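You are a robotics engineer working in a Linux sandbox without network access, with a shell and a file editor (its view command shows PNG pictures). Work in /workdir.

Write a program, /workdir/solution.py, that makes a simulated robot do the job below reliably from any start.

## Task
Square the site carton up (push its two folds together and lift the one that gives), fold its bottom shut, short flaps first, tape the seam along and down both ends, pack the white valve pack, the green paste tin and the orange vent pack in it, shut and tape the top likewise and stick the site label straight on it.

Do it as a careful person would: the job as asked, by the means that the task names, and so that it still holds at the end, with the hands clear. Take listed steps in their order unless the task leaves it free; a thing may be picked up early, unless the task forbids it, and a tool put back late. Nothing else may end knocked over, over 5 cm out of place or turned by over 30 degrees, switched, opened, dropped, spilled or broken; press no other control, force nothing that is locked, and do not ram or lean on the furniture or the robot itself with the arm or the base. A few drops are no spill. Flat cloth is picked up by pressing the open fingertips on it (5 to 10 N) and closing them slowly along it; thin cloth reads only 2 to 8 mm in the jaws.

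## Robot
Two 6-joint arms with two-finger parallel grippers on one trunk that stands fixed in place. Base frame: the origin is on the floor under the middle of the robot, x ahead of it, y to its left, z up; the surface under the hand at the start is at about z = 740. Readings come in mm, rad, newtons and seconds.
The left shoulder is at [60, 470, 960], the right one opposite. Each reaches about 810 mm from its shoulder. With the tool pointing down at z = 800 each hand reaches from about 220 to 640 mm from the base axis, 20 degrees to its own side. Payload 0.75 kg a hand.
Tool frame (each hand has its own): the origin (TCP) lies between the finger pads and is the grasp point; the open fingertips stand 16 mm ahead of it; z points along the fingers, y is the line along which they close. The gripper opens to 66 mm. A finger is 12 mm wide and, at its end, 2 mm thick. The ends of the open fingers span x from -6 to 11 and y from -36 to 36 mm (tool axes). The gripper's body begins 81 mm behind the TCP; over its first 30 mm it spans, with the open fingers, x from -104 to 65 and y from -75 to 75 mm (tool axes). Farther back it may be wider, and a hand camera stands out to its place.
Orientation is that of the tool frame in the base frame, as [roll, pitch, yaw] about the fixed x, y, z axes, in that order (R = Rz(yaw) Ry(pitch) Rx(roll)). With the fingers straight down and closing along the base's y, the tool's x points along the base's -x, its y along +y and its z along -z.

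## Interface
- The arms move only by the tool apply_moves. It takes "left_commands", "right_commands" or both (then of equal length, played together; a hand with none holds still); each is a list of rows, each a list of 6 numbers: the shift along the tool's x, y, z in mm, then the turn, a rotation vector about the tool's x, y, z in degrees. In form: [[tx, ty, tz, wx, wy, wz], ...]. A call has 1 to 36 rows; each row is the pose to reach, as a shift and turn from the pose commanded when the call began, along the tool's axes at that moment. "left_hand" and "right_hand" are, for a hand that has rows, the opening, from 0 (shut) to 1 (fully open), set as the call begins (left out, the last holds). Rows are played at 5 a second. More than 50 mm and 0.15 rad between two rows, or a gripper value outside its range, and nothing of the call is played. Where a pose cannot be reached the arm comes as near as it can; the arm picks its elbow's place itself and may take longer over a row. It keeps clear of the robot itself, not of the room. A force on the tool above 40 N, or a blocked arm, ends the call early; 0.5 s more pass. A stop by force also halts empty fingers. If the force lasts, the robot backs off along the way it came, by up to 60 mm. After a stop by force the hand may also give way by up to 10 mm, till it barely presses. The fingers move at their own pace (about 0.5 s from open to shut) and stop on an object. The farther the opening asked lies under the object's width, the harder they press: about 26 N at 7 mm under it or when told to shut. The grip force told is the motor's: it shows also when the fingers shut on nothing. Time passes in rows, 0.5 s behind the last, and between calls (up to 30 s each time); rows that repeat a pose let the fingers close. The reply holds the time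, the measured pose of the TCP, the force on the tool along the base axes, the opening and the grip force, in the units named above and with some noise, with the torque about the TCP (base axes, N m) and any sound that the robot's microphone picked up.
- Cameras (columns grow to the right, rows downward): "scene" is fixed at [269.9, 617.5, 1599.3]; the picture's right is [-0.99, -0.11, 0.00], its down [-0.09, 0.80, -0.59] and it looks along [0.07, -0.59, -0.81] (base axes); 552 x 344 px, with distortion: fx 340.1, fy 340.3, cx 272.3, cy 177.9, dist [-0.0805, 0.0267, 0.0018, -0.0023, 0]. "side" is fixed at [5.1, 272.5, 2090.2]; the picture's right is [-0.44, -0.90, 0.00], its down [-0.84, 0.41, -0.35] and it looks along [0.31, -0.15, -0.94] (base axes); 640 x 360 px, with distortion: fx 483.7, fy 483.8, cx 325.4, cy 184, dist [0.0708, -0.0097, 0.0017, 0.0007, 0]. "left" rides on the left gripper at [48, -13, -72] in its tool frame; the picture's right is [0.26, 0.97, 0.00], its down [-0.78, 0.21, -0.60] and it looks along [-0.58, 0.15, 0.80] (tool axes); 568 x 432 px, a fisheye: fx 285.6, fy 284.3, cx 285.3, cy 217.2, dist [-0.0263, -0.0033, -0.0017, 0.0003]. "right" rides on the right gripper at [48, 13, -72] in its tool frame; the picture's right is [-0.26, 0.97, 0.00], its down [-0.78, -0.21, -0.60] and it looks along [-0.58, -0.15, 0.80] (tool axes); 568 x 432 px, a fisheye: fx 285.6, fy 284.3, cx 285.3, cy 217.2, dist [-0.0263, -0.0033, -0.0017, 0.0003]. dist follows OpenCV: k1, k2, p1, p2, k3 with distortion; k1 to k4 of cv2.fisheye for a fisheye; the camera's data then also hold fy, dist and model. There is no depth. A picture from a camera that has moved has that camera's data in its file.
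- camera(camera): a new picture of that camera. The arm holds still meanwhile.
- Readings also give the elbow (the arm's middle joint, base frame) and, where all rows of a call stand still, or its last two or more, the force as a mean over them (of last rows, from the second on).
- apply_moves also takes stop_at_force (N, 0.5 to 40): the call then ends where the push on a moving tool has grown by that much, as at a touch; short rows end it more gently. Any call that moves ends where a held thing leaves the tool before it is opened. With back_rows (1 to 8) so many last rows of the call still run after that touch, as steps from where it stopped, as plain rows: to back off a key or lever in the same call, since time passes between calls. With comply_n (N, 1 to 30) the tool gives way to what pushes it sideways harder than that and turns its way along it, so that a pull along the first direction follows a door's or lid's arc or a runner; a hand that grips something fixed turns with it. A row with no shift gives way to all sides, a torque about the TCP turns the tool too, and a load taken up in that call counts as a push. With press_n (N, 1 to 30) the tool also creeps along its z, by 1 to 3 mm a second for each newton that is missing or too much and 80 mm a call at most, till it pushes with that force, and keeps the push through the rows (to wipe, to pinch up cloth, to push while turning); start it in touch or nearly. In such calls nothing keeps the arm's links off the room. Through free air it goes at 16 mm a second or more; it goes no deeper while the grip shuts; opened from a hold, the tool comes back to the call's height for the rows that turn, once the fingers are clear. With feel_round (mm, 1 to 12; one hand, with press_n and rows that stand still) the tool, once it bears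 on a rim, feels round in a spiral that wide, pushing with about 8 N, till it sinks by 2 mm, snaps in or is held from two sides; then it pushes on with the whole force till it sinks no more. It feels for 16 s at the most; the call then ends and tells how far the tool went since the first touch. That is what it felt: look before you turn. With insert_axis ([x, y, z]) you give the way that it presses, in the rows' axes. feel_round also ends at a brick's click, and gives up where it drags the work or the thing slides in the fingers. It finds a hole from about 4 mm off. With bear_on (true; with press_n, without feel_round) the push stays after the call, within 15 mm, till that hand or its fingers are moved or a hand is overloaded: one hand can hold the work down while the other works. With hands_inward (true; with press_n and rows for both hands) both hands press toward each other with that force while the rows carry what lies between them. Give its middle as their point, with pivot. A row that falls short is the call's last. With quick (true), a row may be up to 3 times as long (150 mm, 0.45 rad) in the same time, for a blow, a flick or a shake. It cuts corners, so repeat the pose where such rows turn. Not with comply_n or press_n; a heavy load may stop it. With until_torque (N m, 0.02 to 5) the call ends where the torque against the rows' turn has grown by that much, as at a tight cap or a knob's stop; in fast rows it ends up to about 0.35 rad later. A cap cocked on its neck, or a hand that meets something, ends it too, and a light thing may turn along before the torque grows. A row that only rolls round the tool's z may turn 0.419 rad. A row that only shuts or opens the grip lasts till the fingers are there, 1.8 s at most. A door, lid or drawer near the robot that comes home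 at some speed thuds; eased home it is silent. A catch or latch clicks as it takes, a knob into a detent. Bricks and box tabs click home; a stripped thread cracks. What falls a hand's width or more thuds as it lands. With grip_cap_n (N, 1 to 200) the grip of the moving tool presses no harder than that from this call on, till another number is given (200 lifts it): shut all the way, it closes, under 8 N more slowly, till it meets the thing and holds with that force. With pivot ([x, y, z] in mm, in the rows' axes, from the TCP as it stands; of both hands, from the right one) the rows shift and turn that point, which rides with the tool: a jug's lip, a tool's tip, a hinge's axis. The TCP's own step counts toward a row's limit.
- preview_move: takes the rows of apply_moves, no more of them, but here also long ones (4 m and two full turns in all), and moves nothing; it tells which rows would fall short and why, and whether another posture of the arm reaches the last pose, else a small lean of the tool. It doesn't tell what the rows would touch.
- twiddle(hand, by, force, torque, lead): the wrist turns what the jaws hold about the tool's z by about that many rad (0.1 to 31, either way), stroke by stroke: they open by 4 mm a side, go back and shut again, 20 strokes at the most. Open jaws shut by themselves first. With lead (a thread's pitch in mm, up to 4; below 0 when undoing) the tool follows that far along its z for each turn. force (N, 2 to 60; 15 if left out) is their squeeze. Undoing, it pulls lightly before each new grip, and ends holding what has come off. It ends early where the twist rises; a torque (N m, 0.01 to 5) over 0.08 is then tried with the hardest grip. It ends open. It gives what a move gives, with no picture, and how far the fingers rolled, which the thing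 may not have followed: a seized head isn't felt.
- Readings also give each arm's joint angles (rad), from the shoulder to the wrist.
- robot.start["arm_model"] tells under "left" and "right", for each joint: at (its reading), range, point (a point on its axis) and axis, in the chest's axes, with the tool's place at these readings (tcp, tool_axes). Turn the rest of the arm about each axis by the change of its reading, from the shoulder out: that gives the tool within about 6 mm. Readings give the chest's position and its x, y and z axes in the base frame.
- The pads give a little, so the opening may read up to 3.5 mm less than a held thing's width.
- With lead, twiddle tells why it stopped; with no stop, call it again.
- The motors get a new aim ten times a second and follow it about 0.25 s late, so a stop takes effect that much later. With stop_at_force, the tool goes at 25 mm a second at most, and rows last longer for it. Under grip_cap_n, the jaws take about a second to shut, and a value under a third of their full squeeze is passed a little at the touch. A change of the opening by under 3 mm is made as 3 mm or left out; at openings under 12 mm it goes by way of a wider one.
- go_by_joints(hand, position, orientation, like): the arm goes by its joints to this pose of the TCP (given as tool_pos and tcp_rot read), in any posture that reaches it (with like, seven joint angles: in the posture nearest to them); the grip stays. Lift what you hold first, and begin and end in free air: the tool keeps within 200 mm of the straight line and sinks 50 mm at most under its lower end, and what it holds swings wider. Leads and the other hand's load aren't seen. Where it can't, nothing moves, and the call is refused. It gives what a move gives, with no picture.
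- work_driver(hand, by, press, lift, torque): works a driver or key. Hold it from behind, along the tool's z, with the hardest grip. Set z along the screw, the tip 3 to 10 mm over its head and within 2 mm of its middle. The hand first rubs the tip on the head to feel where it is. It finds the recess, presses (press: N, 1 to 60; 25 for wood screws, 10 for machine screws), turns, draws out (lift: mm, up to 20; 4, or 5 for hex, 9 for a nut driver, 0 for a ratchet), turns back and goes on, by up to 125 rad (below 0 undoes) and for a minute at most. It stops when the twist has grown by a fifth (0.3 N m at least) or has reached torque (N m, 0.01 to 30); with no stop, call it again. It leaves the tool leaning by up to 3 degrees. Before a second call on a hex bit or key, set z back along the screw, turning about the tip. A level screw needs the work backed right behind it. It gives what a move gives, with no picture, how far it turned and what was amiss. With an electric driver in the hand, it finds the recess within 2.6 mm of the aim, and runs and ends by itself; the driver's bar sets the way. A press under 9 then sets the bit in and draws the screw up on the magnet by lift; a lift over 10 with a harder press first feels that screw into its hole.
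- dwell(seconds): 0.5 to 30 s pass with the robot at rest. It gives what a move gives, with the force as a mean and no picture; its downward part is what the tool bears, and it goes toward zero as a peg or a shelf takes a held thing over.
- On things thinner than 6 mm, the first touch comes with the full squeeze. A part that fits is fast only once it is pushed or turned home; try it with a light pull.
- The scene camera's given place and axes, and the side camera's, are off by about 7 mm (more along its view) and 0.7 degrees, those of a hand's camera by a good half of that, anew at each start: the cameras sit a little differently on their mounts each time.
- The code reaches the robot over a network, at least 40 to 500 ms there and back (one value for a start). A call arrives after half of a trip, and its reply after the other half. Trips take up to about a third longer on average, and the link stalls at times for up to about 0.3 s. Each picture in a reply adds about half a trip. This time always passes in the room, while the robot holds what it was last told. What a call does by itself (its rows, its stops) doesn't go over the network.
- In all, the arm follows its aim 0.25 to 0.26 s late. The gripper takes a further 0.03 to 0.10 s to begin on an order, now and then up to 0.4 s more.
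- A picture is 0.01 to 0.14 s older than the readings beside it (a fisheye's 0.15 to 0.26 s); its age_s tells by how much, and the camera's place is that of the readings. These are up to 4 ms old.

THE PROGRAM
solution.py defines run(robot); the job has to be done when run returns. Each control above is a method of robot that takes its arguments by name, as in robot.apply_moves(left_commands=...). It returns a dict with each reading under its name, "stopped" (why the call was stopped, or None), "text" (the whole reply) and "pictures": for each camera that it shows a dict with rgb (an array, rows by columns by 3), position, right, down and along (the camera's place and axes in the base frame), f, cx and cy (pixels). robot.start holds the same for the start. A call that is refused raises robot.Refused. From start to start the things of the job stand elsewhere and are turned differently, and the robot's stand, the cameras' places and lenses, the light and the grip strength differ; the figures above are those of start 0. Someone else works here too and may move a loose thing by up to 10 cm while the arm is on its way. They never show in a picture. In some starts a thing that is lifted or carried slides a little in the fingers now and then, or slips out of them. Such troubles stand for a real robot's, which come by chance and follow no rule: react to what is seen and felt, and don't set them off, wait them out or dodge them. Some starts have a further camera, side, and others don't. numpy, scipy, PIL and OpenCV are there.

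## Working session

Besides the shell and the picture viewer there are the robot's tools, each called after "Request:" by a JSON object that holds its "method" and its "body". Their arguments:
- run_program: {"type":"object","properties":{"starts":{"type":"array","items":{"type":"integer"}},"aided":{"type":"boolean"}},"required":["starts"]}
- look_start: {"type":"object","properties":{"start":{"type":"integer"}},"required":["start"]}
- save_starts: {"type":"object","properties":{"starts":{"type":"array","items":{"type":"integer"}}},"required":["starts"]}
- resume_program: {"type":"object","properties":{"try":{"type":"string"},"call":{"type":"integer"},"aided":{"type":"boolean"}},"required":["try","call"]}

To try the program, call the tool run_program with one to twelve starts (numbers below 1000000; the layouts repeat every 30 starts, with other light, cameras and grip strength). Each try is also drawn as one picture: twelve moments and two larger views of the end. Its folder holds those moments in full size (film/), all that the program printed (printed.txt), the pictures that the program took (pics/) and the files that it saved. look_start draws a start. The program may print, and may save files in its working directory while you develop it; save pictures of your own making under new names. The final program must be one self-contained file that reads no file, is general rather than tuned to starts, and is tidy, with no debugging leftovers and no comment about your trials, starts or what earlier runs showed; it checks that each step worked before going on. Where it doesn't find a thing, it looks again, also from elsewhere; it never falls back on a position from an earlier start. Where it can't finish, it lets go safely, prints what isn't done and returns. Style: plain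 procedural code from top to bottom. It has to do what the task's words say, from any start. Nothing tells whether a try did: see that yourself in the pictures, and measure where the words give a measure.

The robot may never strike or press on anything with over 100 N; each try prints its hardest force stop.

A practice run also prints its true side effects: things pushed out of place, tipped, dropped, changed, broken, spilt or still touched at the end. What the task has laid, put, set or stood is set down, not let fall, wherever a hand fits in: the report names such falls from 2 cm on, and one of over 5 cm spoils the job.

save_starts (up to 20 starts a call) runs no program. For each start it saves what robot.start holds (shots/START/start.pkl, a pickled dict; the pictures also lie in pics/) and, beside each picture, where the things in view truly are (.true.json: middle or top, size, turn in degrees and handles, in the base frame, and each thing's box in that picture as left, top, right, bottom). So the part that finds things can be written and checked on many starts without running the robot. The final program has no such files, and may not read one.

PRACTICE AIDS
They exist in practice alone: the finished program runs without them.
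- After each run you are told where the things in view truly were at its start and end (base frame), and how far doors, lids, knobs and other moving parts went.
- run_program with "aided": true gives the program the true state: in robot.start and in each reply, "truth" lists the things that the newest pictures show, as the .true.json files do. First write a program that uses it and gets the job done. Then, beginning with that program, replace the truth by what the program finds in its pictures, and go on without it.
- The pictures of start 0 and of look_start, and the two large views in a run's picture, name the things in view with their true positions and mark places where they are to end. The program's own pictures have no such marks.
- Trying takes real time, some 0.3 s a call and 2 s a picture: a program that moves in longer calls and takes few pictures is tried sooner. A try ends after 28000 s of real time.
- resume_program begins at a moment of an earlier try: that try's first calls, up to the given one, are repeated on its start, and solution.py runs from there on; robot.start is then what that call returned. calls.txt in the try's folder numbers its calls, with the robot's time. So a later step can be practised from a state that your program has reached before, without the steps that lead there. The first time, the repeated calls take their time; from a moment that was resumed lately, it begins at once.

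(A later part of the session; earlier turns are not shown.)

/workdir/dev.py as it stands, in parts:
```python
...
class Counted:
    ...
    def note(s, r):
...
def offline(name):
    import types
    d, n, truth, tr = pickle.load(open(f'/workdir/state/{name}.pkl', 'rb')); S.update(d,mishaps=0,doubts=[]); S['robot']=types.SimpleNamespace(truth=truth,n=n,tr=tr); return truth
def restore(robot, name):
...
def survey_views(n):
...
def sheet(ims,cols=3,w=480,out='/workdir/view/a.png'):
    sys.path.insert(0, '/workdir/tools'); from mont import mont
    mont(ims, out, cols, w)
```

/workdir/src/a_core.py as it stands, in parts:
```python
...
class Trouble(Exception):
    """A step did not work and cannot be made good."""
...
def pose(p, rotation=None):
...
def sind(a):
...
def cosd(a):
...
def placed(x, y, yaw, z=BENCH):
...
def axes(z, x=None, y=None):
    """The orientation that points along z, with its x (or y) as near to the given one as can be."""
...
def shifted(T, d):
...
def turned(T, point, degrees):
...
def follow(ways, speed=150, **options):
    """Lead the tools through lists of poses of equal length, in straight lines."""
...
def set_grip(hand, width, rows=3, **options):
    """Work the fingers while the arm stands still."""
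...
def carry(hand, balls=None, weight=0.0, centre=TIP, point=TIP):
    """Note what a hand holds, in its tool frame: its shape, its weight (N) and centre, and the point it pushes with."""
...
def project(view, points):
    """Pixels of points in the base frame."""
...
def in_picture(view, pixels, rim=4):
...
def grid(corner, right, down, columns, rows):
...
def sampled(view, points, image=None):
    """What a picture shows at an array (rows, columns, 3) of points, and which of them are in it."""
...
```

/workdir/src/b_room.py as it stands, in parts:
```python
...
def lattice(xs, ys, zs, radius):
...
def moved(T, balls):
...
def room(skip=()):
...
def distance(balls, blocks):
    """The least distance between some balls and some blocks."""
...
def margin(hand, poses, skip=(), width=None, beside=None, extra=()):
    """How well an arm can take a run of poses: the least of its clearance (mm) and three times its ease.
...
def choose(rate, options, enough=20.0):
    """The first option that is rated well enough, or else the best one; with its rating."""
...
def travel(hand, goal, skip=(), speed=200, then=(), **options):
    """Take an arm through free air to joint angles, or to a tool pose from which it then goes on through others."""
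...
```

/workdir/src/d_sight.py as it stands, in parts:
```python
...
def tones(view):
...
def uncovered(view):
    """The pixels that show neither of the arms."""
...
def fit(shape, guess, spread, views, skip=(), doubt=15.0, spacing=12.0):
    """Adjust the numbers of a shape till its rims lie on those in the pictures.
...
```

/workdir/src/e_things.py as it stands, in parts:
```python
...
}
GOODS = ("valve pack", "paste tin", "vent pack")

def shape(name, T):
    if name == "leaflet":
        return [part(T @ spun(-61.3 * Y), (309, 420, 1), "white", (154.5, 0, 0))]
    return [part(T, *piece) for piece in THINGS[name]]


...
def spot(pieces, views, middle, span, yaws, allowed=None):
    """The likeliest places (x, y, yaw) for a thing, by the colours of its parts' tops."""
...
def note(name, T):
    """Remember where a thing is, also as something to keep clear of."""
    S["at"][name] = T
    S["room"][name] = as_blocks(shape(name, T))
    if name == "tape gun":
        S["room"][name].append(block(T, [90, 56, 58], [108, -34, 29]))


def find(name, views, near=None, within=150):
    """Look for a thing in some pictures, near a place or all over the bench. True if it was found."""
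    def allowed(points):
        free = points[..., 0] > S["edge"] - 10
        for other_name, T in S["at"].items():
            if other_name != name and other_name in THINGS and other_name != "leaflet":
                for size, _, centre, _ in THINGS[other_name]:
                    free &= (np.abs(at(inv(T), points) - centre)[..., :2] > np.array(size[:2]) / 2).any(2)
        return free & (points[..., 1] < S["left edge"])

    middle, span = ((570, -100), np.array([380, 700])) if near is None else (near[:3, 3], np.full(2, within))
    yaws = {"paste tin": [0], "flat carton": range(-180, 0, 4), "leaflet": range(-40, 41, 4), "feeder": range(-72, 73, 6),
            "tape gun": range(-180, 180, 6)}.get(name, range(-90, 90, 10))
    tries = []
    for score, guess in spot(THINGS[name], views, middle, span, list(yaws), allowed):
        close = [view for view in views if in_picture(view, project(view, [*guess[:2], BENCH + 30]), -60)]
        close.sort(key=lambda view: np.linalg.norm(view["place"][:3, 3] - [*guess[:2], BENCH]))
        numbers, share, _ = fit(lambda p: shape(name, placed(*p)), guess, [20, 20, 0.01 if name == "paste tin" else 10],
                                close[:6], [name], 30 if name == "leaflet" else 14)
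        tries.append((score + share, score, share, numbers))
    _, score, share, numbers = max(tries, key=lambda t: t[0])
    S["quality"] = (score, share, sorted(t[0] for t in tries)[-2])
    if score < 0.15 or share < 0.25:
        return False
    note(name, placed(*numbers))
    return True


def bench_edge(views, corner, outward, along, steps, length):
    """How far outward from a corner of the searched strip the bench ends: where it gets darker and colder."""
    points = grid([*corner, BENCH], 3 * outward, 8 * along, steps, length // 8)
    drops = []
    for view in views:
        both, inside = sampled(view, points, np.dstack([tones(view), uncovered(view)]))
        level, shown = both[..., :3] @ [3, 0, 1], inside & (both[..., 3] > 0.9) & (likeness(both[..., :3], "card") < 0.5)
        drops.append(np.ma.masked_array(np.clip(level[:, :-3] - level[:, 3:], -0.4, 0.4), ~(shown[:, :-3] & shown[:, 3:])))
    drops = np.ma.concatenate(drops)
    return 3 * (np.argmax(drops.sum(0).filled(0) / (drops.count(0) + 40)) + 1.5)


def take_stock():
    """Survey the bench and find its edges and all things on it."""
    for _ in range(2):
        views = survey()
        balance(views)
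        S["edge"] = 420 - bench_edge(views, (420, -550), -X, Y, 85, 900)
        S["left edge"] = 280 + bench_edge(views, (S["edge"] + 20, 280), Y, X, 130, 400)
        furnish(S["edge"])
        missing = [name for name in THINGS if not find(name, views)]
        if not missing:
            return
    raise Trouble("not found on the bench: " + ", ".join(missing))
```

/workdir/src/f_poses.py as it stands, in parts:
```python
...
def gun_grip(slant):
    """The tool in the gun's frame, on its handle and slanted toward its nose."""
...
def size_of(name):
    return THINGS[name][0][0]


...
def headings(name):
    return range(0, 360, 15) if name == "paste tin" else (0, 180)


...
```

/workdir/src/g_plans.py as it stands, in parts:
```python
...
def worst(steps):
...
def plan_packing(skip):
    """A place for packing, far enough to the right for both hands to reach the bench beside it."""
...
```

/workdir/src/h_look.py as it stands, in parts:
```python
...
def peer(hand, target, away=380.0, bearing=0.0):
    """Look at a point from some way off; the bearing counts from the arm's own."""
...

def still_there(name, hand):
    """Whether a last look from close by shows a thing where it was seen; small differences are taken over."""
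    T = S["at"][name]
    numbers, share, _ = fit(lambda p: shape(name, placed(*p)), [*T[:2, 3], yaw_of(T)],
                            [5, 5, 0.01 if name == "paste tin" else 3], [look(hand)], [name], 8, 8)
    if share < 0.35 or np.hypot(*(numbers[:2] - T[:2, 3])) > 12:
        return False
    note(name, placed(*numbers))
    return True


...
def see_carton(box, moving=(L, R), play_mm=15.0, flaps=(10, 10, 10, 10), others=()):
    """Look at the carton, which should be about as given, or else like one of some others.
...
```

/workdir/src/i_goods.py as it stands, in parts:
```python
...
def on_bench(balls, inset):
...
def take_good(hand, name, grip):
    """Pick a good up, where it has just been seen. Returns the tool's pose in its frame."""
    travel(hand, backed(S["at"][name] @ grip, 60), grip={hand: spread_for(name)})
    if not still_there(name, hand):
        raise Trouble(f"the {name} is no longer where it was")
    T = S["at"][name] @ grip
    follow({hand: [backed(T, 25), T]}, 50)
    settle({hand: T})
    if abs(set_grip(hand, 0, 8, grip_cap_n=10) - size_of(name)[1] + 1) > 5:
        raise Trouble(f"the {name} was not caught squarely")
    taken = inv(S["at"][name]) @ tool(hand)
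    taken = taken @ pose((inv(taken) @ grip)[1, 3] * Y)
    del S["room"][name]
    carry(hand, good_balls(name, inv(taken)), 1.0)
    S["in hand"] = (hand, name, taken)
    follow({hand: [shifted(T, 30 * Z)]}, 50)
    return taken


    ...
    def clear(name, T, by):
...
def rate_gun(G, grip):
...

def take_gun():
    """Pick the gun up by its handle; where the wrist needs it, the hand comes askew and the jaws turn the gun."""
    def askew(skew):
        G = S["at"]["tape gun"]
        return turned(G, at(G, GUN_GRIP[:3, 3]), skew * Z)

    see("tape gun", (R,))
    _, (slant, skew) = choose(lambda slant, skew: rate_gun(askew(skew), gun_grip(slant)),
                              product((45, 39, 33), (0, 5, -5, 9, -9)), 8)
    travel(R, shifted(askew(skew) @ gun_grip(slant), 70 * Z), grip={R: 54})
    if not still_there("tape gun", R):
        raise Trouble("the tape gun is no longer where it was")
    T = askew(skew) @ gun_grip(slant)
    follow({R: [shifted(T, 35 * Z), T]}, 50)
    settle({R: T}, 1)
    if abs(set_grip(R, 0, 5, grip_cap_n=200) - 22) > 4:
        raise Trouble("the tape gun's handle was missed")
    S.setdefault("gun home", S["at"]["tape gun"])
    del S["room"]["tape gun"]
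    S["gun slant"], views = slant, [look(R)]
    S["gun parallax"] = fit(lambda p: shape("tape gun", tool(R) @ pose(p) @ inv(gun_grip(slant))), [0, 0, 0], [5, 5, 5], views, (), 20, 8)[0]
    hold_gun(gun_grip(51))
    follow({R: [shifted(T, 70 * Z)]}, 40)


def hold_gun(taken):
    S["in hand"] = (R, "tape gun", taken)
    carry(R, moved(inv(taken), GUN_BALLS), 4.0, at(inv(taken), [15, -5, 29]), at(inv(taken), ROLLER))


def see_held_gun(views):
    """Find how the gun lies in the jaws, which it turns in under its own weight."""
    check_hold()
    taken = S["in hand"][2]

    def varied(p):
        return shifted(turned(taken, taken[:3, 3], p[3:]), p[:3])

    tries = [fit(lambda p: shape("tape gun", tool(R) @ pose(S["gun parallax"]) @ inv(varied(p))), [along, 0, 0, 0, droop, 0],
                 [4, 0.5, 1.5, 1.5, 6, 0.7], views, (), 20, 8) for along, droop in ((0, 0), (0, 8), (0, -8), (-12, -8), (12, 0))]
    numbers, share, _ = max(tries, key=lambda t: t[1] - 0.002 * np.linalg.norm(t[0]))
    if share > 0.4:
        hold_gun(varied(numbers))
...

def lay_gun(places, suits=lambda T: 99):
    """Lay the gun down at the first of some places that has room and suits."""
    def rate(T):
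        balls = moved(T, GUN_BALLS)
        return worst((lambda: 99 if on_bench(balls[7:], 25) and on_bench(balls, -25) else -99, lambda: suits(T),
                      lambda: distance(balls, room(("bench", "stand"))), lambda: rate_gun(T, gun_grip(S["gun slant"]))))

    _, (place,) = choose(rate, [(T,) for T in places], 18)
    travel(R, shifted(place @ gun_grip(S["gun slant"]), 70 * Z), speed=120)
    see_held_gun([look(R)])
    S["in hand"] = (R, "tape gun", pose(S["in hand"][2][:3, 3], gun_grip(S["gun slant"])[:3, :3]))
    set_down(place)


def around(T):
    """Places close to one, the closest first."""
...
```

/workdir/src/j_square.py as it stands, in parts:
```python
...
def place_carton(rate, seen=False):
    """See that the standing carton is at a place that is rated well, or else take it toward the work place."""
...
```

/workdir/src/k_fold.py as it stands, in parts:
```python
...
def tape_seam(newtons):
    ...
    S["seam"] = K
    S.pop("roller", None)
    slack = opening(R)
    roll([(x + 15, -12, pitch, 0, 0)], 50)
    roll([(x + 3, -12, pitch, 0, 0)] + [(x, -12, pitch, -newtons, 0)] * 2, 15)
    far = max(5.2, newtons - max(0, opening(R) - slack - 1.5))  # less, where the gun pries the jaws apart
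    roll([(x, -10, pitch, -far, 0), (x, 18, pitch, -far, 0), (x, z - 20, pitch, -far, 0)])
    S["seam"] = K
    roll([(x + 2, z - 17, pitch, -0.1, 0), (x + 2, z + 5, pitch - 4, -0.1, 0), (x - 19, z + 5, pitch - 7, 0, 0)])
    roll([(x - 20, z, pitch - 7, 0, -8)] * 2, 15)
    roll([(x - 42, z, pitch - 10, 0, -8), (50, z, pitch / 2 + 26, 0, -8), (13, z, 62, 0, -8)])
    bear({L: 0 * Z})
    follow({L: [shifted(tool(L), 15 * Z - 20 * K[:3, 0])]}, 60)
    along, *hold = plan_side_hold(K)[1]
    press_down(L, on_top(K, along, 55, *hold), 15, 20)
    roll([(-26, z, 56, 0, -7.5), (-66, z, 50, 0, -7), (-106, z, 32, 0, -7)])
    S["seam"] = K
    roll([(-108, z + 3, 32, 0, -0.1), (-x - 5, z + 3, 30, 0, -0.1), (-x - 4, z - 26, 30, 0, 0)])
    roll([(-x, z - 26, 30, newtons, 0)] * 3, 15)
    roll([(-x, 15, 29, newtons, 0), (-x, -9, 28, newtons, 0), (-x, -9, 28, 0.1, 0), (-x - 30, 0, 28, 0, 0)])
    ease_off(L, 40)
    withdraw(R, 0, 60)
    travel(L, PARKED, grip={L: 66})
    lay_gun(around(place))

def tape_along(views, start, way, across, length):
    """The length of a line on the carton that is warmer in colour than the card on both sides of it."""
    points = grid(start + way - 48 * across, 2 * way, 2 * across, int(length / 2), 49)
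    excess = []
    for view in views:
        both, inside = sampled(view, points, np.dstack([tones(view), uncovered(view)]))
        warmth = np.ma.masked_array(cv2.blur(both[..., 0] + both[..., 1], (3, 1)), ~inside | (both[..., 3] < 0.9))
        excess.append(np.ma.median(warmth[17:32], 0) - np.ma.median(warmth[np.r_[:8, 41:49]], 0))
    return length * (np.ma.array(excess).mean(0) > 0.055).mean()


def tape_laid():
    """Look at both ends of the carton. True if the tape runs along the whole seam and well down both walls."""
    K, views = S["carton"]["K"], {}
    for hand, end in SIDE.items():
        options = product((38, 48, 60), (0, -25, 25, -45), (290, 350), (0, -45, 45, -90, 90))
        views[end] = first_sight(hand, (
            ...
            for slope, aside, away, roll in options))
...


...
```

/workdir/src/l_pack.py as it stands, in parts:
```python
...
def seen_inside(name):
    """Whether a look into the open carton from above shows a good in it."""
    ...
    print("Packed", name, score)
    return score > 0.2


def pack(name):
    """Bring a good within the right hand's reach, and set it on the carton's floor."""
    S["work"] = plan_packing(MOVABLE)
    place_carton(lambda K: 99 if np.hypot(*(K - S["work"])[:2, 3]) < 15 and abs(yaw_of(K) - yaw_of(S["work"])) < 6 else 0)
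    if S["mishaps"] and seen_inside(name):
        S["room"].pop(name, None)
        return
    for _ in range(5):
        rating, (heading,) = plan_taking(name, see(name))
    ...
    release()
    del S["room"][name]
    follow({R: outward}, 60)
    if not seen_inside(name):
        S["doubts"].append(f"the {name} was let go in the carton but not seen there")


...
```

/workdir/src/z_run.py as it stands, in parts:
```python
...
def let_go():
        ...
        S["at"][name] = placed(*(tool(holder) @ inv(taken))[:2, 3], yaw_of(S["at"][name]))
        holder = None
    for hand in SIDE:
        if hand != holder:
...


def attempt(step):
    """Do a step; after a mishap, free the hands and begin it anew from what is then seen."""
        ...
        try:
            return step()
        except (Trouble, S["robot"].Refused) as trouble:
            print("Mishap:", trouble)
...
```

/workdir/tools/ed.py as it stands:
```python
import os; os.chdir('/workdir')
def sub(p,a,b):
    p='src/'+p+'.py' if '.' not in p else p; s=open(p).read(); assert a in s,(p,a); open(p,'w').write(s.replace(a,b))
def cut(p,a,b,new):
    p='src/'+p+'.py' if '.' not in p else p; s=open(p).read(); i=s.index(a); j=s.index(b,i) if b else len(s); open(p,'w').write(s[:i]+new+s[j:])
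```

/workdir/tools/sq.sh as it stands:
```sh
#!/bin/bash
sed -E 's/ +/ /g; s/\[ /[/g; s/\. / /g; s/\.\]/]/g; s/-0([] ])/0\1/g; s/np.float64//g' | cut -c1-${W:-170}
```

View /workdir/view/a.png

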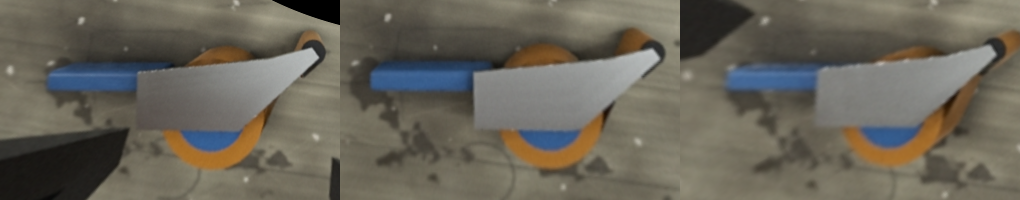

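```bash
cd /workdir && sed -n 4,10p src/d_sight.py | cut -c1-200; cat > /tmp/e.py <<'E'
import sys; sys.path.insert(0,'/workdir/tools')
from ed import *
# tape
sub('k_fold','(x - 19, z + 5, pitch - 7, 0, 0)','(x - 21, z + 5, pitch - 7, 0, 0)'); sub('k_fold','(x - 20, z, pitch - 7, 0, -8)','(x - 23, z, pitch - 7, 0, -8)')
sub('k_fold','(x - 42, z, pitch - 10, 0, -8), (50, z, pitch / 2 + 26, 0, -8), (13, z, 62, 0, -8)','(x - 45, z, pitch - 10, 0, -9), (50, z, pitch / 2 + 26, 0, -9.5), (13, z, 62, 0, -9.5)')
sub('k_fold','(-26, z, 56, 0, -7.5), (-66, z, 50, 0, -7), (-106, z, 32, 0, -7)','(-26, z, 56, 0, -9.5), (-66, z, 50, 0, -9), (-106, z, 32, 0, -7.7)')
cut('k_fold','def tape_along','def tape_laid','''def tape_along(views, start, way, across, length):
    """The length of a band on the carton that differs in colour from the card on both sides of it."""
    points = grid(start + way - 48 * across, 2 * way, 2 * across, int(length / 2), 49)
    contrasts = []
    for view in views:
        both, inside = sampled(view, points, np.dstack([tones(view), uncovered(view)]))
        hidden = np.dstack([~inside | (both[..., 3] < 0.9)] * 3)
        shades = np.ma.masked_array(cv2.blur(both[..., :3], (3, 1)) * [1, 1, 0.35], hidden)
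        sides = np.ma.array([np.ma.median(shades[:8], 0), np.ma.median(shades[41:], 0)]).mean(0)
        contrasts.append(np.ma.sqrt(((np.ma.median(shades[17:32], 0) - sides) ** 2).sum(1)))
    return length * (np.ma.array(contrasts).mean(0) > 0.055).mean()


''')
# things that have fallen
sub('e_things','''GOODS = (''','''# How a thing may also lie once it has fallen: the gun on its other face, a good on its side or end.
TIPPED = {
    "tape gun": [[((118, 21, 30), "blue", (-94, 18, 21), 4), ((74, 74, 1), "blue", (34, -8, 53.5), 20),
                  ((110, 110, 48), "tape", (34, -8, 29), 24), ((25, 25, 50), "dark", (141, 50, 33), 12),
                  ((120, 56, 2), "pale", (20, 3, 56), 4)]],
    "valve pack": [[((95, 38, 48), "pale", (0, 0, 24), 4)]],
    "paste tin": [[((50, 36, 46), "green", (0, 0, 23), 4)]],
    "vent pack": [[((60, 32, 42), "orange", (0, 0, 21), 4)], [((42, 32, 60), "orange", (0, 0, 30), 4)]],
}
GOODS = (''')
sub('e_things','''for piece in THINGS[name]]
''','''for piece in S["parts"][name]]


def is_round(name):
    return S["parts"][name][0][3] > 4
''')
sub('e_things','in THINGS[other_name]:','in S["parts"][other_name]:')
sub('e_things','other_name in THINGS and other_name','other_name in S["room"] and other_name')
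cut('e_things','    yaws = {"paste tin"','def bench_edge','''    yaws = {"flat carton": range(-180, 0, 4), "leaflet": range(-40, 41, 4), "feeder": range(-72, 73, 6),
            "tape gun": range(-180, 180, 6)}.get(name, range(-90, 90, 10))
    tries = []
    for parts in [THINGS[name], *TIPPED[name]] if name in S["fallen"] else [S["parts"][name]]:
        S["parts"][name] = parts
        for score, guess in spot(parts, views, middle, span, [0] if is_round(name) else list(yaws), allowed):
            close = [view for view in views if in_picture(view, project(view, [*guess[:2], BENCH + 30]), -60)]
            close.sort(key=lambda view: np.linalg.norm(view["place"][:3, 3] - [*guess[:2], BENCH]))
            numbers, share, _ = fit(lambda p: shape(name, placed(*p)), guess, [20, 20, 0.01 if is_round(name) else 10],
                                    close[:6], [name], 30 if name == "leaflet" else 14)
            tries.append((score + share + 0.05 * (parts == THINGS[name]), score, share, numbers, parts))
    _, score, share, numbers, S["parts"][name] = max(tries, key=lambda t: t[0])
    S["quality"] = [(round(t[1], 2), round(t[2], 2), t[3].round()) for t in tries]
    if score < 0.15 or share < 0.25:
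        return False
    note(name, placed(*numbers))
    return True


''')
sub('e_things','[108, -34, 29]))','[108, 0.68 * S["parts"][name][3][2][1], 29]))')
sub('f_poses','return THINGS[name][0][0]','return S["parts"][name][0][0]')
sub('f_poses','if name == "paste tin" else (0, 180)','if is_round(name) else (0, 180)')
sub('h_look','0.01 if name == "paste tin" else 3','0.01 if is_round(name) else 3')
sub('a_core','doubts=[])','doubts=[], parts=dict(THINGS), fallen=set())')
sub('dev.py','S.update(d,mishaps=0,doubts=[])','S.update({"parts":dict(THINGS),"fallen":set(),**d},mishaps=0,doubts=[])')
sub('h_look','''def still_there''','''def search(name):
    """Look for a thing that has fallen: round the place where it fell, and then all along the bench."""
    fell = S["at"][name]
    for target in [fell[:3, 3]] + [np.array([S["edge"] + 190, y, BENCH]) for y in
                                   sorted(range(-650, 500, 280), key=lambda y: abs(y - fell[1, 3]))]:
        hands = [hand for hand in SIDE if abs(target[1] - SHOULDER[hand][1, 3]) < 750]
        views = [view for hand in hands for bearing in (-25, 25) for view in peer(hand, target, 450, bearing)]
        if views and find(name, views, pose(target), 260):
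            views += [view for hand in hands for view in peer(hand, at(S["at"][name], 30 * Z), 320)]
            if find(name, views, S["at"][name], 80):
                return
    raise Trouble(f"the {name} has fallen and was not found again")


def still_there''')
sub('i_goods','''    if abs(set_grip(hand, 0, 8, grip_cap_n=10) - size_of(name)[1] + 1) > 5:''','''    if np.abs(set_grip(hand, 0, 8, grip_cap_n=10) + 1 - np.array(size_of(name)[1:])).min() > 5:''')
cut('i_goods','def take_gun','    travel(R, shifted(askew','''def askew(skew):
    G = S["at"]["tape gun"]
    return turned(G, at(G, GUN_GRIP[:3, 3]), skew * Z)


def plan_gun():
    return choose(lambda slant, skew: rate_gun(askew(skew), gun_grip(slant)), product((45, 39, 33), (0, 5, -5, 9, -9)), 8)


def by_the_tail(G, y, sense, lean, share):
    """The hand's way from the end of the lying gun's handle up to where the gun hangs, over a share of its length."""
    rotation = axes([sind(lean), 0, -cosd(lean)], y=sense * Y)
    return [G @ pose([-128 + 280 * share * (1 - cosd(a)), y, 23 + 257 * sind(a)], rotation) for a in range(0, 91, 15)] + [
        G @ pose([-108 + 280 * share, y, 315], rotation)]


def right_gun():
    """Lift a gun that lies badly by the end of its handle, so that it swings down, and trail it onto its proper face."""
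    G, y = S["at"]["tape gun"], S["parts"]["tape gun"][0][2][1]
    manners = list(product((0, 15, -15, 30, -30), (0.5, 0.2, 0.8)))

    def rate(*option):
        return margin(R, by_the_tail(*option), ("bench", "tape gun"), 54)

    plans = []
    for sense in (1, -1):
        lifting = choose(rate, [(G, y, sense, *manner) for manner in manners])
        laying = choose(lambda T, *rest: worst((lambda: rate_rest(T), lambda: rate(T, *rest))),
                        [(T, -18, -sense * np.sign(y), *manner) for T in around(S["gun rest"])[:20] for manner in manners], 15)
        plans.append((min(lifting[0], laying[0]), lifting[1], laying[1]))
    rating, lifting, laying = max(plans, key=lambda plan: plan[0])
    if rating < -5:
        raise Trouble("the tape gun lies where it cannot be taken")
    up, down = by_the_tail(*lifting), by_the_tail(*laying)[::-1]
    travel(R, shifted(up[0], 70 * Z), then=up + down, grip={R: 54})
    follow({R: up[:1]}, 50)
    if abs(set_grip(R, 0, 8, grip_cap_n=9) - 22) > 4:
        raise Trouble("the tape gun's handle was missed")
    del S["room"]["tape gun"]
    carry(R, moved(inv(up[-1]) @ pose(up[-1][:3, 3]), lattice([0], [0], [-130, -220], 65)), 4.0)
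    follow({R: up[1:]}, 60)
    travel(R, down[0], speed=90)
    follow({R: down[1:]}, 60)
    set_grip(R, 54, grip_cap_n=200)
    carry(R)
    S["parts"]["tape gun"] = THINGS["tape gun"]
    note("tape gun", laying[0])
    follow({R: [shifted(down[-1], 70 * Z)]}, 70)


def take_gun():
    """Pick the gun up by its handle; where the wrist needs it, the hand comes askew and the jaws turn the gun."""
    see("tape gun", (R,))
    rating, (slant, skew) = plan_gun()
    if rating < -8:
        S["fallen"].add("tape gun")
        raise Trouble("the tape gun cannot be gripped as it lies")
''')
sub('i_goods','''    S.setdefault("gun home", S["at"]["tape gun"])
''','''    S.setdefault("gun home", S["at"]["tape gun"])
    S["gun rest"] = S["at"]["tape gun"]
''')
cut('i_goods','def lay_gun','    travel(R, shifted(place @ gun_grip','''def rate_rest(T):
    """How well the gun can lie at a place and be taken from there."""
    balls = moved(T, GUN_BALLS)
    return worst((lambda: 99 if on_bench(balls[7:], 25) and on_bench(balls, -25) else -99,
                  lambda: distance(balls, room(("bench", "stand", "tape gun"))), lambda: rate_gun(T, gun_grip(S["gun slant"]))))


def lay_gun(places, suits=lambda T: 99):
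    """Lay the gun down at the first of some places that has room and suits."""
    _, (place,) = choose(lambda T: worst((lambda: rate_rest(T), lambda: suits(T))), [(T,) for T in places], 18)
''')
sub('e_things','''        if not missing:
''','''        if not missing:
            S["gun rest"], S["gun slant"] = S["at"]["tape gun"], 45
''')
sub('z_run','''        holder = None
''','''        S["fallen"].add(name)
        holder = None
''')
sub('z_run','''def attempt(step):''','''def gather():
    """Find again what has slipped out of a hand; the gun is laid so that it can be taken as before."""
    for name in sorted(S["fallen"]):
        if name in GOODS and "carton" in S and see_carton(S["carton"]) and seen_inside(name):
            S["packed"].add(name)
        else:
            search(name)
        for _ in range(3):
            if name == "tape gun" and (S["parts"][name] != THINGS[name] or plan_gun()[0] < 0):
                right_gun()
                search(name)
        S["fallen"].remove(name)


def attempt(step):''')
sub('z_run','''            return step()
''','''            gather()
            return step()
''')
sub('a_core','fallen=set())','fallen=set(), packed=set())')
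sub('dev.py','"fallen":set(),','"fallen":set(),"packed":set(),')
cut('l_pack','    S["work"] = plan_packing','    place_carton(lambda K: 99','''    if name in S["packed"]:
        return
    S["work"] = plan_packing(MOVABLE)
''')
sub('l_pack','''    if S["mishaps"] and seen_inside(name):
        S["room"].pop(name, None)
        return
''','')
sub('l_pack','''    del S["room"][name]
''','''    del S["room"][name]
    S["packed"].add(name)
''')
sub('l_pack','return score > 0.2','return score > 0.17')
E
python3 /tmp/e.py; cat > /tmp/t.py <<'E'
import sys; sys.path.insert(0,'/workdir')
from dev import *
import dev
offline('s13_11'); V=pickle.load(open('data/upturned.pkl','rb')); S['fallen']={'tape gun'}; print(find('tape gun',V,placed(550,-500,0),260),S['quality'])
for n in (3,12,20):
    S.clear(); T,V=survey_views(n); S.update(pickle.load(open(f'/workdir/data/found{n}.pkl','rb'))); S['fallen']={'tape gun',*GOODS}
    for name in S['fallen']:
        find(name,V,S['at'][name],150); print(name,[round(max(q[0]+q[1] for q in S['quality'][k:k+3]),2) for k in range(0,len(S['quality']),3)],end=' ')
    print()
E
python3 /tmp/t.py | W=400 tools/sq.sh | sed 's/array//g; s/[()]//g'
```

```text
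# Ranges of warmth, redness and lightness, each against the bench's own colour.
COLOURS = {"card": ([0.12, -0.25, -1.7], [1.2, 0.13, 0.6]), "tape": ([0.42, -0.4, -1.5], [1.5, -0.02, 0.8]),
           "orange": ([0.4, -0.12, -1.5], [1.6, 0.4, 0.6]), "green": ([-0.45, -1.5, -1.5], [0.2, -0.25, 0.8]),
           "blue": ([-1.5, -0.3, -1.5], [-0.3, 0.3, 0.6]), "white": ([-0.3, -0.1, 0.2], [-0.03, 0.15, 2.0]),
           "pale": ([-1.2, -0.15, -0.55], [-0.06, 0.2, 2.0]), "slate": ([-0.35, -0.1, -1.8], [-0.07, 0.15, -0.15]),
           "dark": ([-0.4, -0.25, -4.0], [0.3, 0.25, -0.7])}
True [0.31, 0.22, [562., -736., -82], 0.26, 0.24, [567., -756., -81], 0.22, 0.14, [474., -581., 113], 0.33, 0.37, [539., -559., 99], 0.2, 0.19, [527., -761., -85], 0.18, 0.08, [510., -710., -94]]
valve pack [1.61, 1.02] vent pack [1.08, 0.68, 0.47] tape gun [1.07, 0.55] paste tin [1.75, 1.26] 
valve pack [1.44, 1.12] vent pack [1.17, 0.57, 0.47] tape gun [1.3, 0.63] paste tin [1.69, 1.06] 
valve pack [1.68, 0.93] vent pack [1.06, 0.55, 0.63] tape gun [1.22, 0.64] paste tin [1.66, 0.98] 
```

```bash
cd /workdir && ls && cat solution.py && wc -l src/*.py && cat tools/build.py && cat tools/stub.sh && cat dev.py
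```

```text
__pycache__
data
dev.py
old
pics
runs
shots
solution.py
src
start0
state
tools
view
import sys; sys.path.insert(0,'/workdir')
from dev import *
def run(robot): go(robot,0,14,retry=True)
   542 src/a_core.py
   171 src/b_room.py
    59 src/c_carton.py
   171 src/d_sight.py
   136 src/e_things.py
   130 src/f_poses.py
   258 src/g_plans.py
   132 src/h_look.py
   240 src/i_goods.py
   229 src/j_square.py
   229 src/k_fold.py
   129 src/l_pack.py
    99 src/z_run.py
  2525 total
import glob
s=''.join(open(f).read() for f in sorted(glob.glob('/workdir/src/*.py')))
open('/workdir/solution.py','w').write(s); compile(s,'solution.py','exec'); print(len(s.split('\n')),'lines')
#!/bin/bash
printf "import sys; sys.path.insert(0,'/workdir')\nfrom dev import *\ndef run(robot): go(robot,$1)\n" > /workdir/solution.py; cat /workdir/solution.py | tail -1
"""development harness: loads src/*.py into one namespace, logs calls, saves checkpoints for resume"""
import glob, pickle, os, json, sys, time, traceback
for _f in sorted(glob.glob('/workdir/src/*.py')):
    exec(compile(open(_f).read(), _f, 'exec'), globals())
np.set_printoptions(precision=1, suppress=True, linewidth=200)
NM={'flat carton':'site carton','feeder':'site label','tape gun':'blue tape gun','leaflet':'carton leaflet','valve pack':'white valve pack','paste tin':'green paste tin','vent pack':'orange vent pack'}
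LOG=[None]
def log(*a):
    s=' '.join(f'{x:.1f}' if isinstance(x,float) else str(x) for x in a)
    if LOG[0]: LOG[0].write(f"{S['robot'].n:4d} {s}\n"); LOG[0].flush()
    else: print(s)
SKIP=('play','follow','swing','g','bear','set_grip','where','<lambda>','<listcomp>','go','run','settle','look','<module>','wrapped')
def where():
    return '/'.join([f.name for f in traceback.extract_stack() if f.name not in SKIP and '/workdir/src' in f.filename][-2:])
class Counted:
    def __init__(s, robot, n=0): s.r = robot; s.n = n; s.start = robot.start; s.Refused = robot.Refused; s.truth = {}; s.note(robot.start); s.fresh=[]
    def note(s, r):
        for t in r.get('truth') or []: s.truth[t['name']] = dict(t, call=s.n)
    def __getattr__(s, k):
        f = getattr(s.r, k)
        def g(**kw):
            s.n += 1; os.makedirs('replies',exist_ok=True)
            if s.n<=REPLAY[1]:
                src=os.path.realpath(f'/workdir/runs/{REPLAY[0]}/replies/{s.n}.pkl'); kind,r=pickle.load(open(src,'rb')); os.symlink(src,f'replies/{s.n}.pkl')
                assert kind==k,f'replay differs at {s.n}: {kind} was recorded, {k} is asked'
            else:
                r = f(**kw); r={a:b for a,b in r.items() if a!='pictures' or k=='camera'}; pickle.dump((k,r),open(f'replies/{s.n}.pkl','wb'))
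            s.note(r); s.fresh = r.get('truth') or s.fresh
            if r.get('stopped'): log('  [stopped:', r['stopped'][:90], where(), ']')
            extra = [l[:150] for l in r.get('text', '').split('\n') if l and not l.startswith(('clock', 'left_', 'right_', 'chest', 'taken', 'left joints', 'right joints','stop','heard: rip'))]
            if extra: log('  [', extra, where(), ']')
            fr=[x for x in traceback.extract_stack() if '/workdir/src' in x.filename and x.name not in SKIP]
            t=f"{s.n} {k[:6]} {fr[-1].name if fr else ''}:{fr[-1].lineno if fr else ''} "+(kw.get('camera') or '')
            for h in SIDE:
                if h+'_commands' in kw: t+=f" {h[0].upper()}{len(kw[h+'_commands'])} {np.array(r[h+'_tool_pos']).round()} F{np.array(r[h+'_force']).round()} w{r[h+'_grip_width']}"
            open('trace.txt','a').write(t+' '+' '.join(l for l in r.get('text','').split('\n') if l.startswith('heard'))+'\n')
            return r
        return g
REPLAY=['',0]
def live(): return S['robot'].n>=REPLAY[1]
def checkpoint(name):
    r = S['robot']; d = {k: v for k, v in S.items() if k != 'robot'}; tr = os.path.basename(os.getcwd())
    pickle.dump((d, r.n, r.truth, tr), open(f'/workdir/state/{name}.pkl', 'wb')); log('CHECKPOINT', name, tr, r.n)
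def offline(name):
    import types
    d, n, truth, tr = pickle.load(open(f'/workdir/state/{name}.pkl', 'rb')); S.update({"parts":dict(THINGS),"fallen":set(),"packed":set(),**d},mishaps=0,doubts=[]); S['robot']=types.SimpleNamespace(truth=truth,n=n,tr=tr); return truth
def restore(robot, name):
    truth=offline(name); S['robot'] = Counted(robot, S['robot'].n); S['robot'].truth = {**truth, **S['robot'].truth}
def surveyed(n):
    T=offline(f'cal{n}'); S.update(pickle.load(open(f'/workdir/data/found{n}.pkl','rb')))
    for h in SIDE: carry(h)
    return T
def startno(): return int(os.getcwd().split('start')[-1].split('_')[0])
def tru(name): return S['robot'].truth[name]
def truthpose(T,name):
    t=T.get(NM[name])
    if not t: return None
    G=placed(*t['centre'][:2],t['yaw'])
    return {'flat carton':G@pose(75*X),'feeder':G@spun(90*Z),'leaflet':G@spun(90*Z)@pose(-96*X)}.get(name,G)
def frame_fit():
    """rigid map from the truth's frame to mine, from the things found in the survey"""
    P=[(truthpose(S['robot'].truth,n)[:3,3],S['at'][n][:3,3]) for n in THINGS if n!='leaflet' and NM[n] in S['robot'].truth]
    a,b=np.array(P).transpose(1,0,2)
    S['frame']=placed(*least_squares(lambda p:(at(placed(*p,0),a)-b)[:,:2].ravel(),np.zeros(3),loss='soft_l1').x,0)
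def mine(p): return at(S.get('frame',np.eye(4)),p)
def peek(cams=('scene',)):
    for c in cams: S['robot'].camera(camera=c)
def carton_error(box,age=4):
    """truth minus model: shift, turn, true upper flaps, true shear"""
    T=S['robot'].truth; H={(s,e):hinge(box,s,e)[:3,3] for s in range(4) for e in(1,-1)}; a=[]; b=[]; up=np.full(4,np.nan); low=up.copy()
    for n,t in T.items():
        if n.endswith('flap') and t['call']>=S['robot'].n-age:
            p=mine(t['pivot']); k=min(H,key=lambda k:np.linalg.norm(H[k]-p)); a.append(H[k]); b.append(p); (up if k[1]>0 else low)[k[0]]=t['now']
    if len(a)<3: return None
    a,b=np.array(a),np.array(b); Rm=Rotation.align_vectors(b-b.mean(0),a-a.mean(0))[0].as_matrix()
    d=b.mean(0)+Rm@(box['K'][:3,3]-a.mean(0))-box['K'][:3,3]
    w=[T[k] for k in('site carton left wall','site carton right wall') if k in T]
    return d,angles(Rm),up,low,max(w,key=lambda t:t['call'])['now']-90
def true_K(box):
    e=carton_error(box); return pose(box['K'][:3,3]+e[0],turn(e[1])@box['K'][:3,:3])
def carton_report(box,label=''):
    e=carton_error(box); K=box['K']
    if e: log(label,'K',K[:3,3].round(),round(yaw_of(K)),'err',e[0],e[1],'upper',box['upper'].round(),'true',e[2].round(),'shear %.0f/%.0f'%(box['shear'],e[4]))
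    else: log(label,'K',K[:3,3].round(),round(yaw_of(K)),'upper',box['upper'].round(),'shear %.0f'%box['shear'])
def gun_true():
    t=tru('blue tape gun'); R0=(tool(R)@inv(S['in hand'][2]))[:3,:3]; c=np.array(t['centre']); h=np.array(t['handles'][0])-c
    def res(w):
        M=turn(w)@R0
        return np.r_[(M@[-93,-18,0]-h)/0.5,(np.degrees(np.arccos(np.clip(M[2,2],-1,1)))-t['tilt'])/0.4,wrap(yaw_of(M)-t['yaw'])*np.hypot(*M[:2,0])/0.4,w/50]
    return S['frame']@pose(c,turn(least_squares(res,np.zeros(3)).x)@R0)@pose(-29*Z)
def wrap_fn(name,after):
    f=globals()[name]
    def wrapped(*a,**k):
        r=f(*a,**k)
        try: after(r,*a,**k)
        except Exception as e: log('   (report failed',name,repr(e)[:80],')')
        return r
    globals()[name]=wrapped
def spy(*names):
    """after each live move made directly by these functions, take a picture and log the truth"""
    def after(r,paths,*a,**k):
        fr=[x for x in traceback.extract_stack() if '/workdir/src' in x.filename and x.name not in SKIP]
        if fr[-1].name not in names: return
        if not live() and pickle.load(open(f"/workdir/runs/{REPLAY[0]}/replies/{S['robot'].n+1}.pkl",'rb'))[0]!='camera': return
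        peek(); T=S['robot'].truth; t=T['site carton']; e=carton_error(S['carton'],0) if 'carton' in S and fr[-1].name!='open_fold' else None
        s=f"   {fr[-1].name}:{fr[-1].lineno}"+''.join(f" {h[0].upper()} lag{gap(forward(h,S['aim'][h]),tool(h))[:3]} F{force(h).round()} w{opening(h)}" for h in paths)
        w=max((T[k] for k in('site carton left wall','site carton right wall')),key=lambda t:t['call'])['now']
        if e and fr[-1].name!='fold_over': s+=f" K{e[0].round()}{e[1].round()} up{e[2].round()} sh{e[4]:.0f}"
        else: s+=f" C{t['centre']} y{t['yaw']} t{t['tilt']} wall {w}"
        if S.get('in hand',(0,0))[1]=='tape gun' and 'carton' in S and T['blue tape gun']['call']==S['robot'].n:
            K=true_K(S['carton']) if e else S['carton']['K']; G=inv(K)@gun_true(); s+=f" roller{at(G,ROLLER)} pitch {np.degrees(np.arctan2(-G[2,0],G[2,1])):.0f} axle{np.degrees(np.arcsin(G[[0,2],2])).round()} {' '.join(x[7:] for x in S['reply']['text'].split(chr(10)) if x.startswith('heard'))} seam{(inv(S['carton']['K'])@S.get('seam',K))[[0,2],3]}"
        log(s)
    wrap_fn('play',after)
def watch():
    def a_fit(r,box,views,*a,**k):
        S['share']=r[1]; os.path.exists(f"fit{S['robot'].n}.pkl") or pickle.dump((box,[{k:v for k,v in w.items() if k not in('tones','clear')} for w in views],a,k,{k:v for k,v in S.items() if k!='robot'},S['robot'].truth,S['robot'].n),open(f"fit{S['robot'].n}.pkl",'wb'))
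    wrap_fn('fit_carton',a_fit)
    wrap_fn('see_carton',lambda r,*a,**k:carton_report(r,f"{where().split('/')[-1]} share {S['share']:.2f}"))
    def a_see(r,name,*a,**k):
        T=S['at'][name]; G=truthpose(S['robot'].truth,name) if S['robot'].fresh else None
        log(where().split('/')[-1],name,r is not False,T[:2,3].round(),round(yaw_of(T)),*(('err',(mine(G[:3,3])-T[:3,3])[:2],float(wrap(yaw_of(S['frame']@G)-yaw_of(T),180))) if G is not None else ()))
    wrap_fn('see',a_see); wrap_fn('still_there',a_see)
    def a_gun(r,*a):
        G=tool(R)@inv(S['in hand'][2]); log('held gun',r,'off grip',gap(GUN_GRIP,S['in hand'][2]),*(('roller err',at(gun_true(),ROLLER)-at(G,ROLLER)) if S['robot'].fresh else ()))
    wrap_fn('see_held_gun',a_gun)
    f=globals()['let_go']
    def noted_let_go():
        e=sys.exc_info()[1]; log('   AT',' < '.join(f'{f.name}:{f.lineno}' for f in traceback.extract_tb(e.__traceback__)[::-1] if f.name not in SKIP)); peek(); f()
    globals()['let_go']=noted_let_go
def go(robot,first=0,last=99,tag='s',source=None,before=None,replay=('',0),retry=False):
    """run the steps first..last with a checkpoint after each"""
    REPLAY[:]=replay; n=startno(); LOG[0]=open('log.txt','w'); globals()['print']=log
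    if first==0: begin(Counted(robot))
    elif source=='cal':
        surveyed(n); t=S['robot']; S['robot']=Counted(robot,t.n); S['robot'].truth=t.truth; frame_fit()
    else: restore(robot,source or f'{tag}{n}_{first}')
    watch()
    if before: before()
    for k in range(first,min(last+1,len(STEPS))):
        log('==',k,STEPS[k][0],'t=%.0f'%S['reply']['clock'])
        try: attempt(STEPS[k][1]) if retry else STEPS[k][1]()
        except Exception as e:
            log('FAILED',repr(e),' < '.join(f'{f.name}:{f.lineno}' for f in traceback.extract_tb(e.__traceback__)[::-1] if f.name!='wrapped')); peek(); return
        if k==0 and S['robot'].truth: frame_fit()
        checkpoint(f'{tag}{n}_{k+1}')
    log('END t=%.0f'%S['reply']['clock'])
def replay_view(tr,n):
    rep=lambda k:pickle.load(open(f'/workdir/runs/{tr}/replies/{k}.pkl','rb'))[1]
    r=S['robot']; S['robot']=type('R',(),dict(dwell=lambda s,**k:rep(n-1),camera=lambda s,**k:rep(n)))()
    v=look(list(rep(n)['pictures'])[0]); S['robot']=r
    for t in rep(n).get('truth') or []: r.truth[t['name']]=dict(t,call=n)
    return v
def why(hand,poses,skip=(),width=None):
    out=[]
    for T in poses:
        q=inverse(hand,T)
        if q is None: out.append('far'); continue
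        b=arm_balls(hand,q,width); d={n:distance(b,bl) for n,bl in S['room'].items() if n not in skip}
        j=np.argmin(np.minimum(q-LOW,HIGH-q)); d[f'ease(q{j+1},q3={np.degrees(q[2]):.0f},q5={np.degrees(q[4]):.0f})']=3*ease(q); n=min(d,key=d.get); out.append(f'{n}:{d[n]:.0f}')
    return ' '.join(out)
def survey_views(n):
    T=offline(f'cal{n}'); V=pickle.load(open(f'/workdir/data/views{n}.pkl','rb')); S['white']={}
    for v in V:
        if 'arms' not in v: v['arms']=np.vstack([arm_balls(h,v['read']+S['offset'][h] if v['name']==h else PARKED,66) for h in SIDE])
    balance(V); return T,V
def draw(view,parts,zoom=1,others=[]):
    im=view['rgb'][:,:,::-1].copy(); im[uncovered(view)==0]//=2; im[uncovered(view)==0,0]+=50; im=cv2.resize(im,None,fx=zoom,fy=zoom,interpolation=cv2.INTER_CUBIC)
    r=rim_profiles(parts,view,others,3,6.)
    if r:
        for p,f in zip(r['pixels'],r['free']): cv2.circle(im,tuple(int(x) for x in (p+.5)*zoom),1,(0,255,0) if f else (255,0,255),-1)
    return cv2.rotate(im,cv2.ROTATE_180)
def sheet(ims,cols=3,w=480,out='/workdir/view/a.png'):
    sys.path.insert(0, '/workdir/tools'); from mont import mont
    mont(ims, out, cols, w)
```

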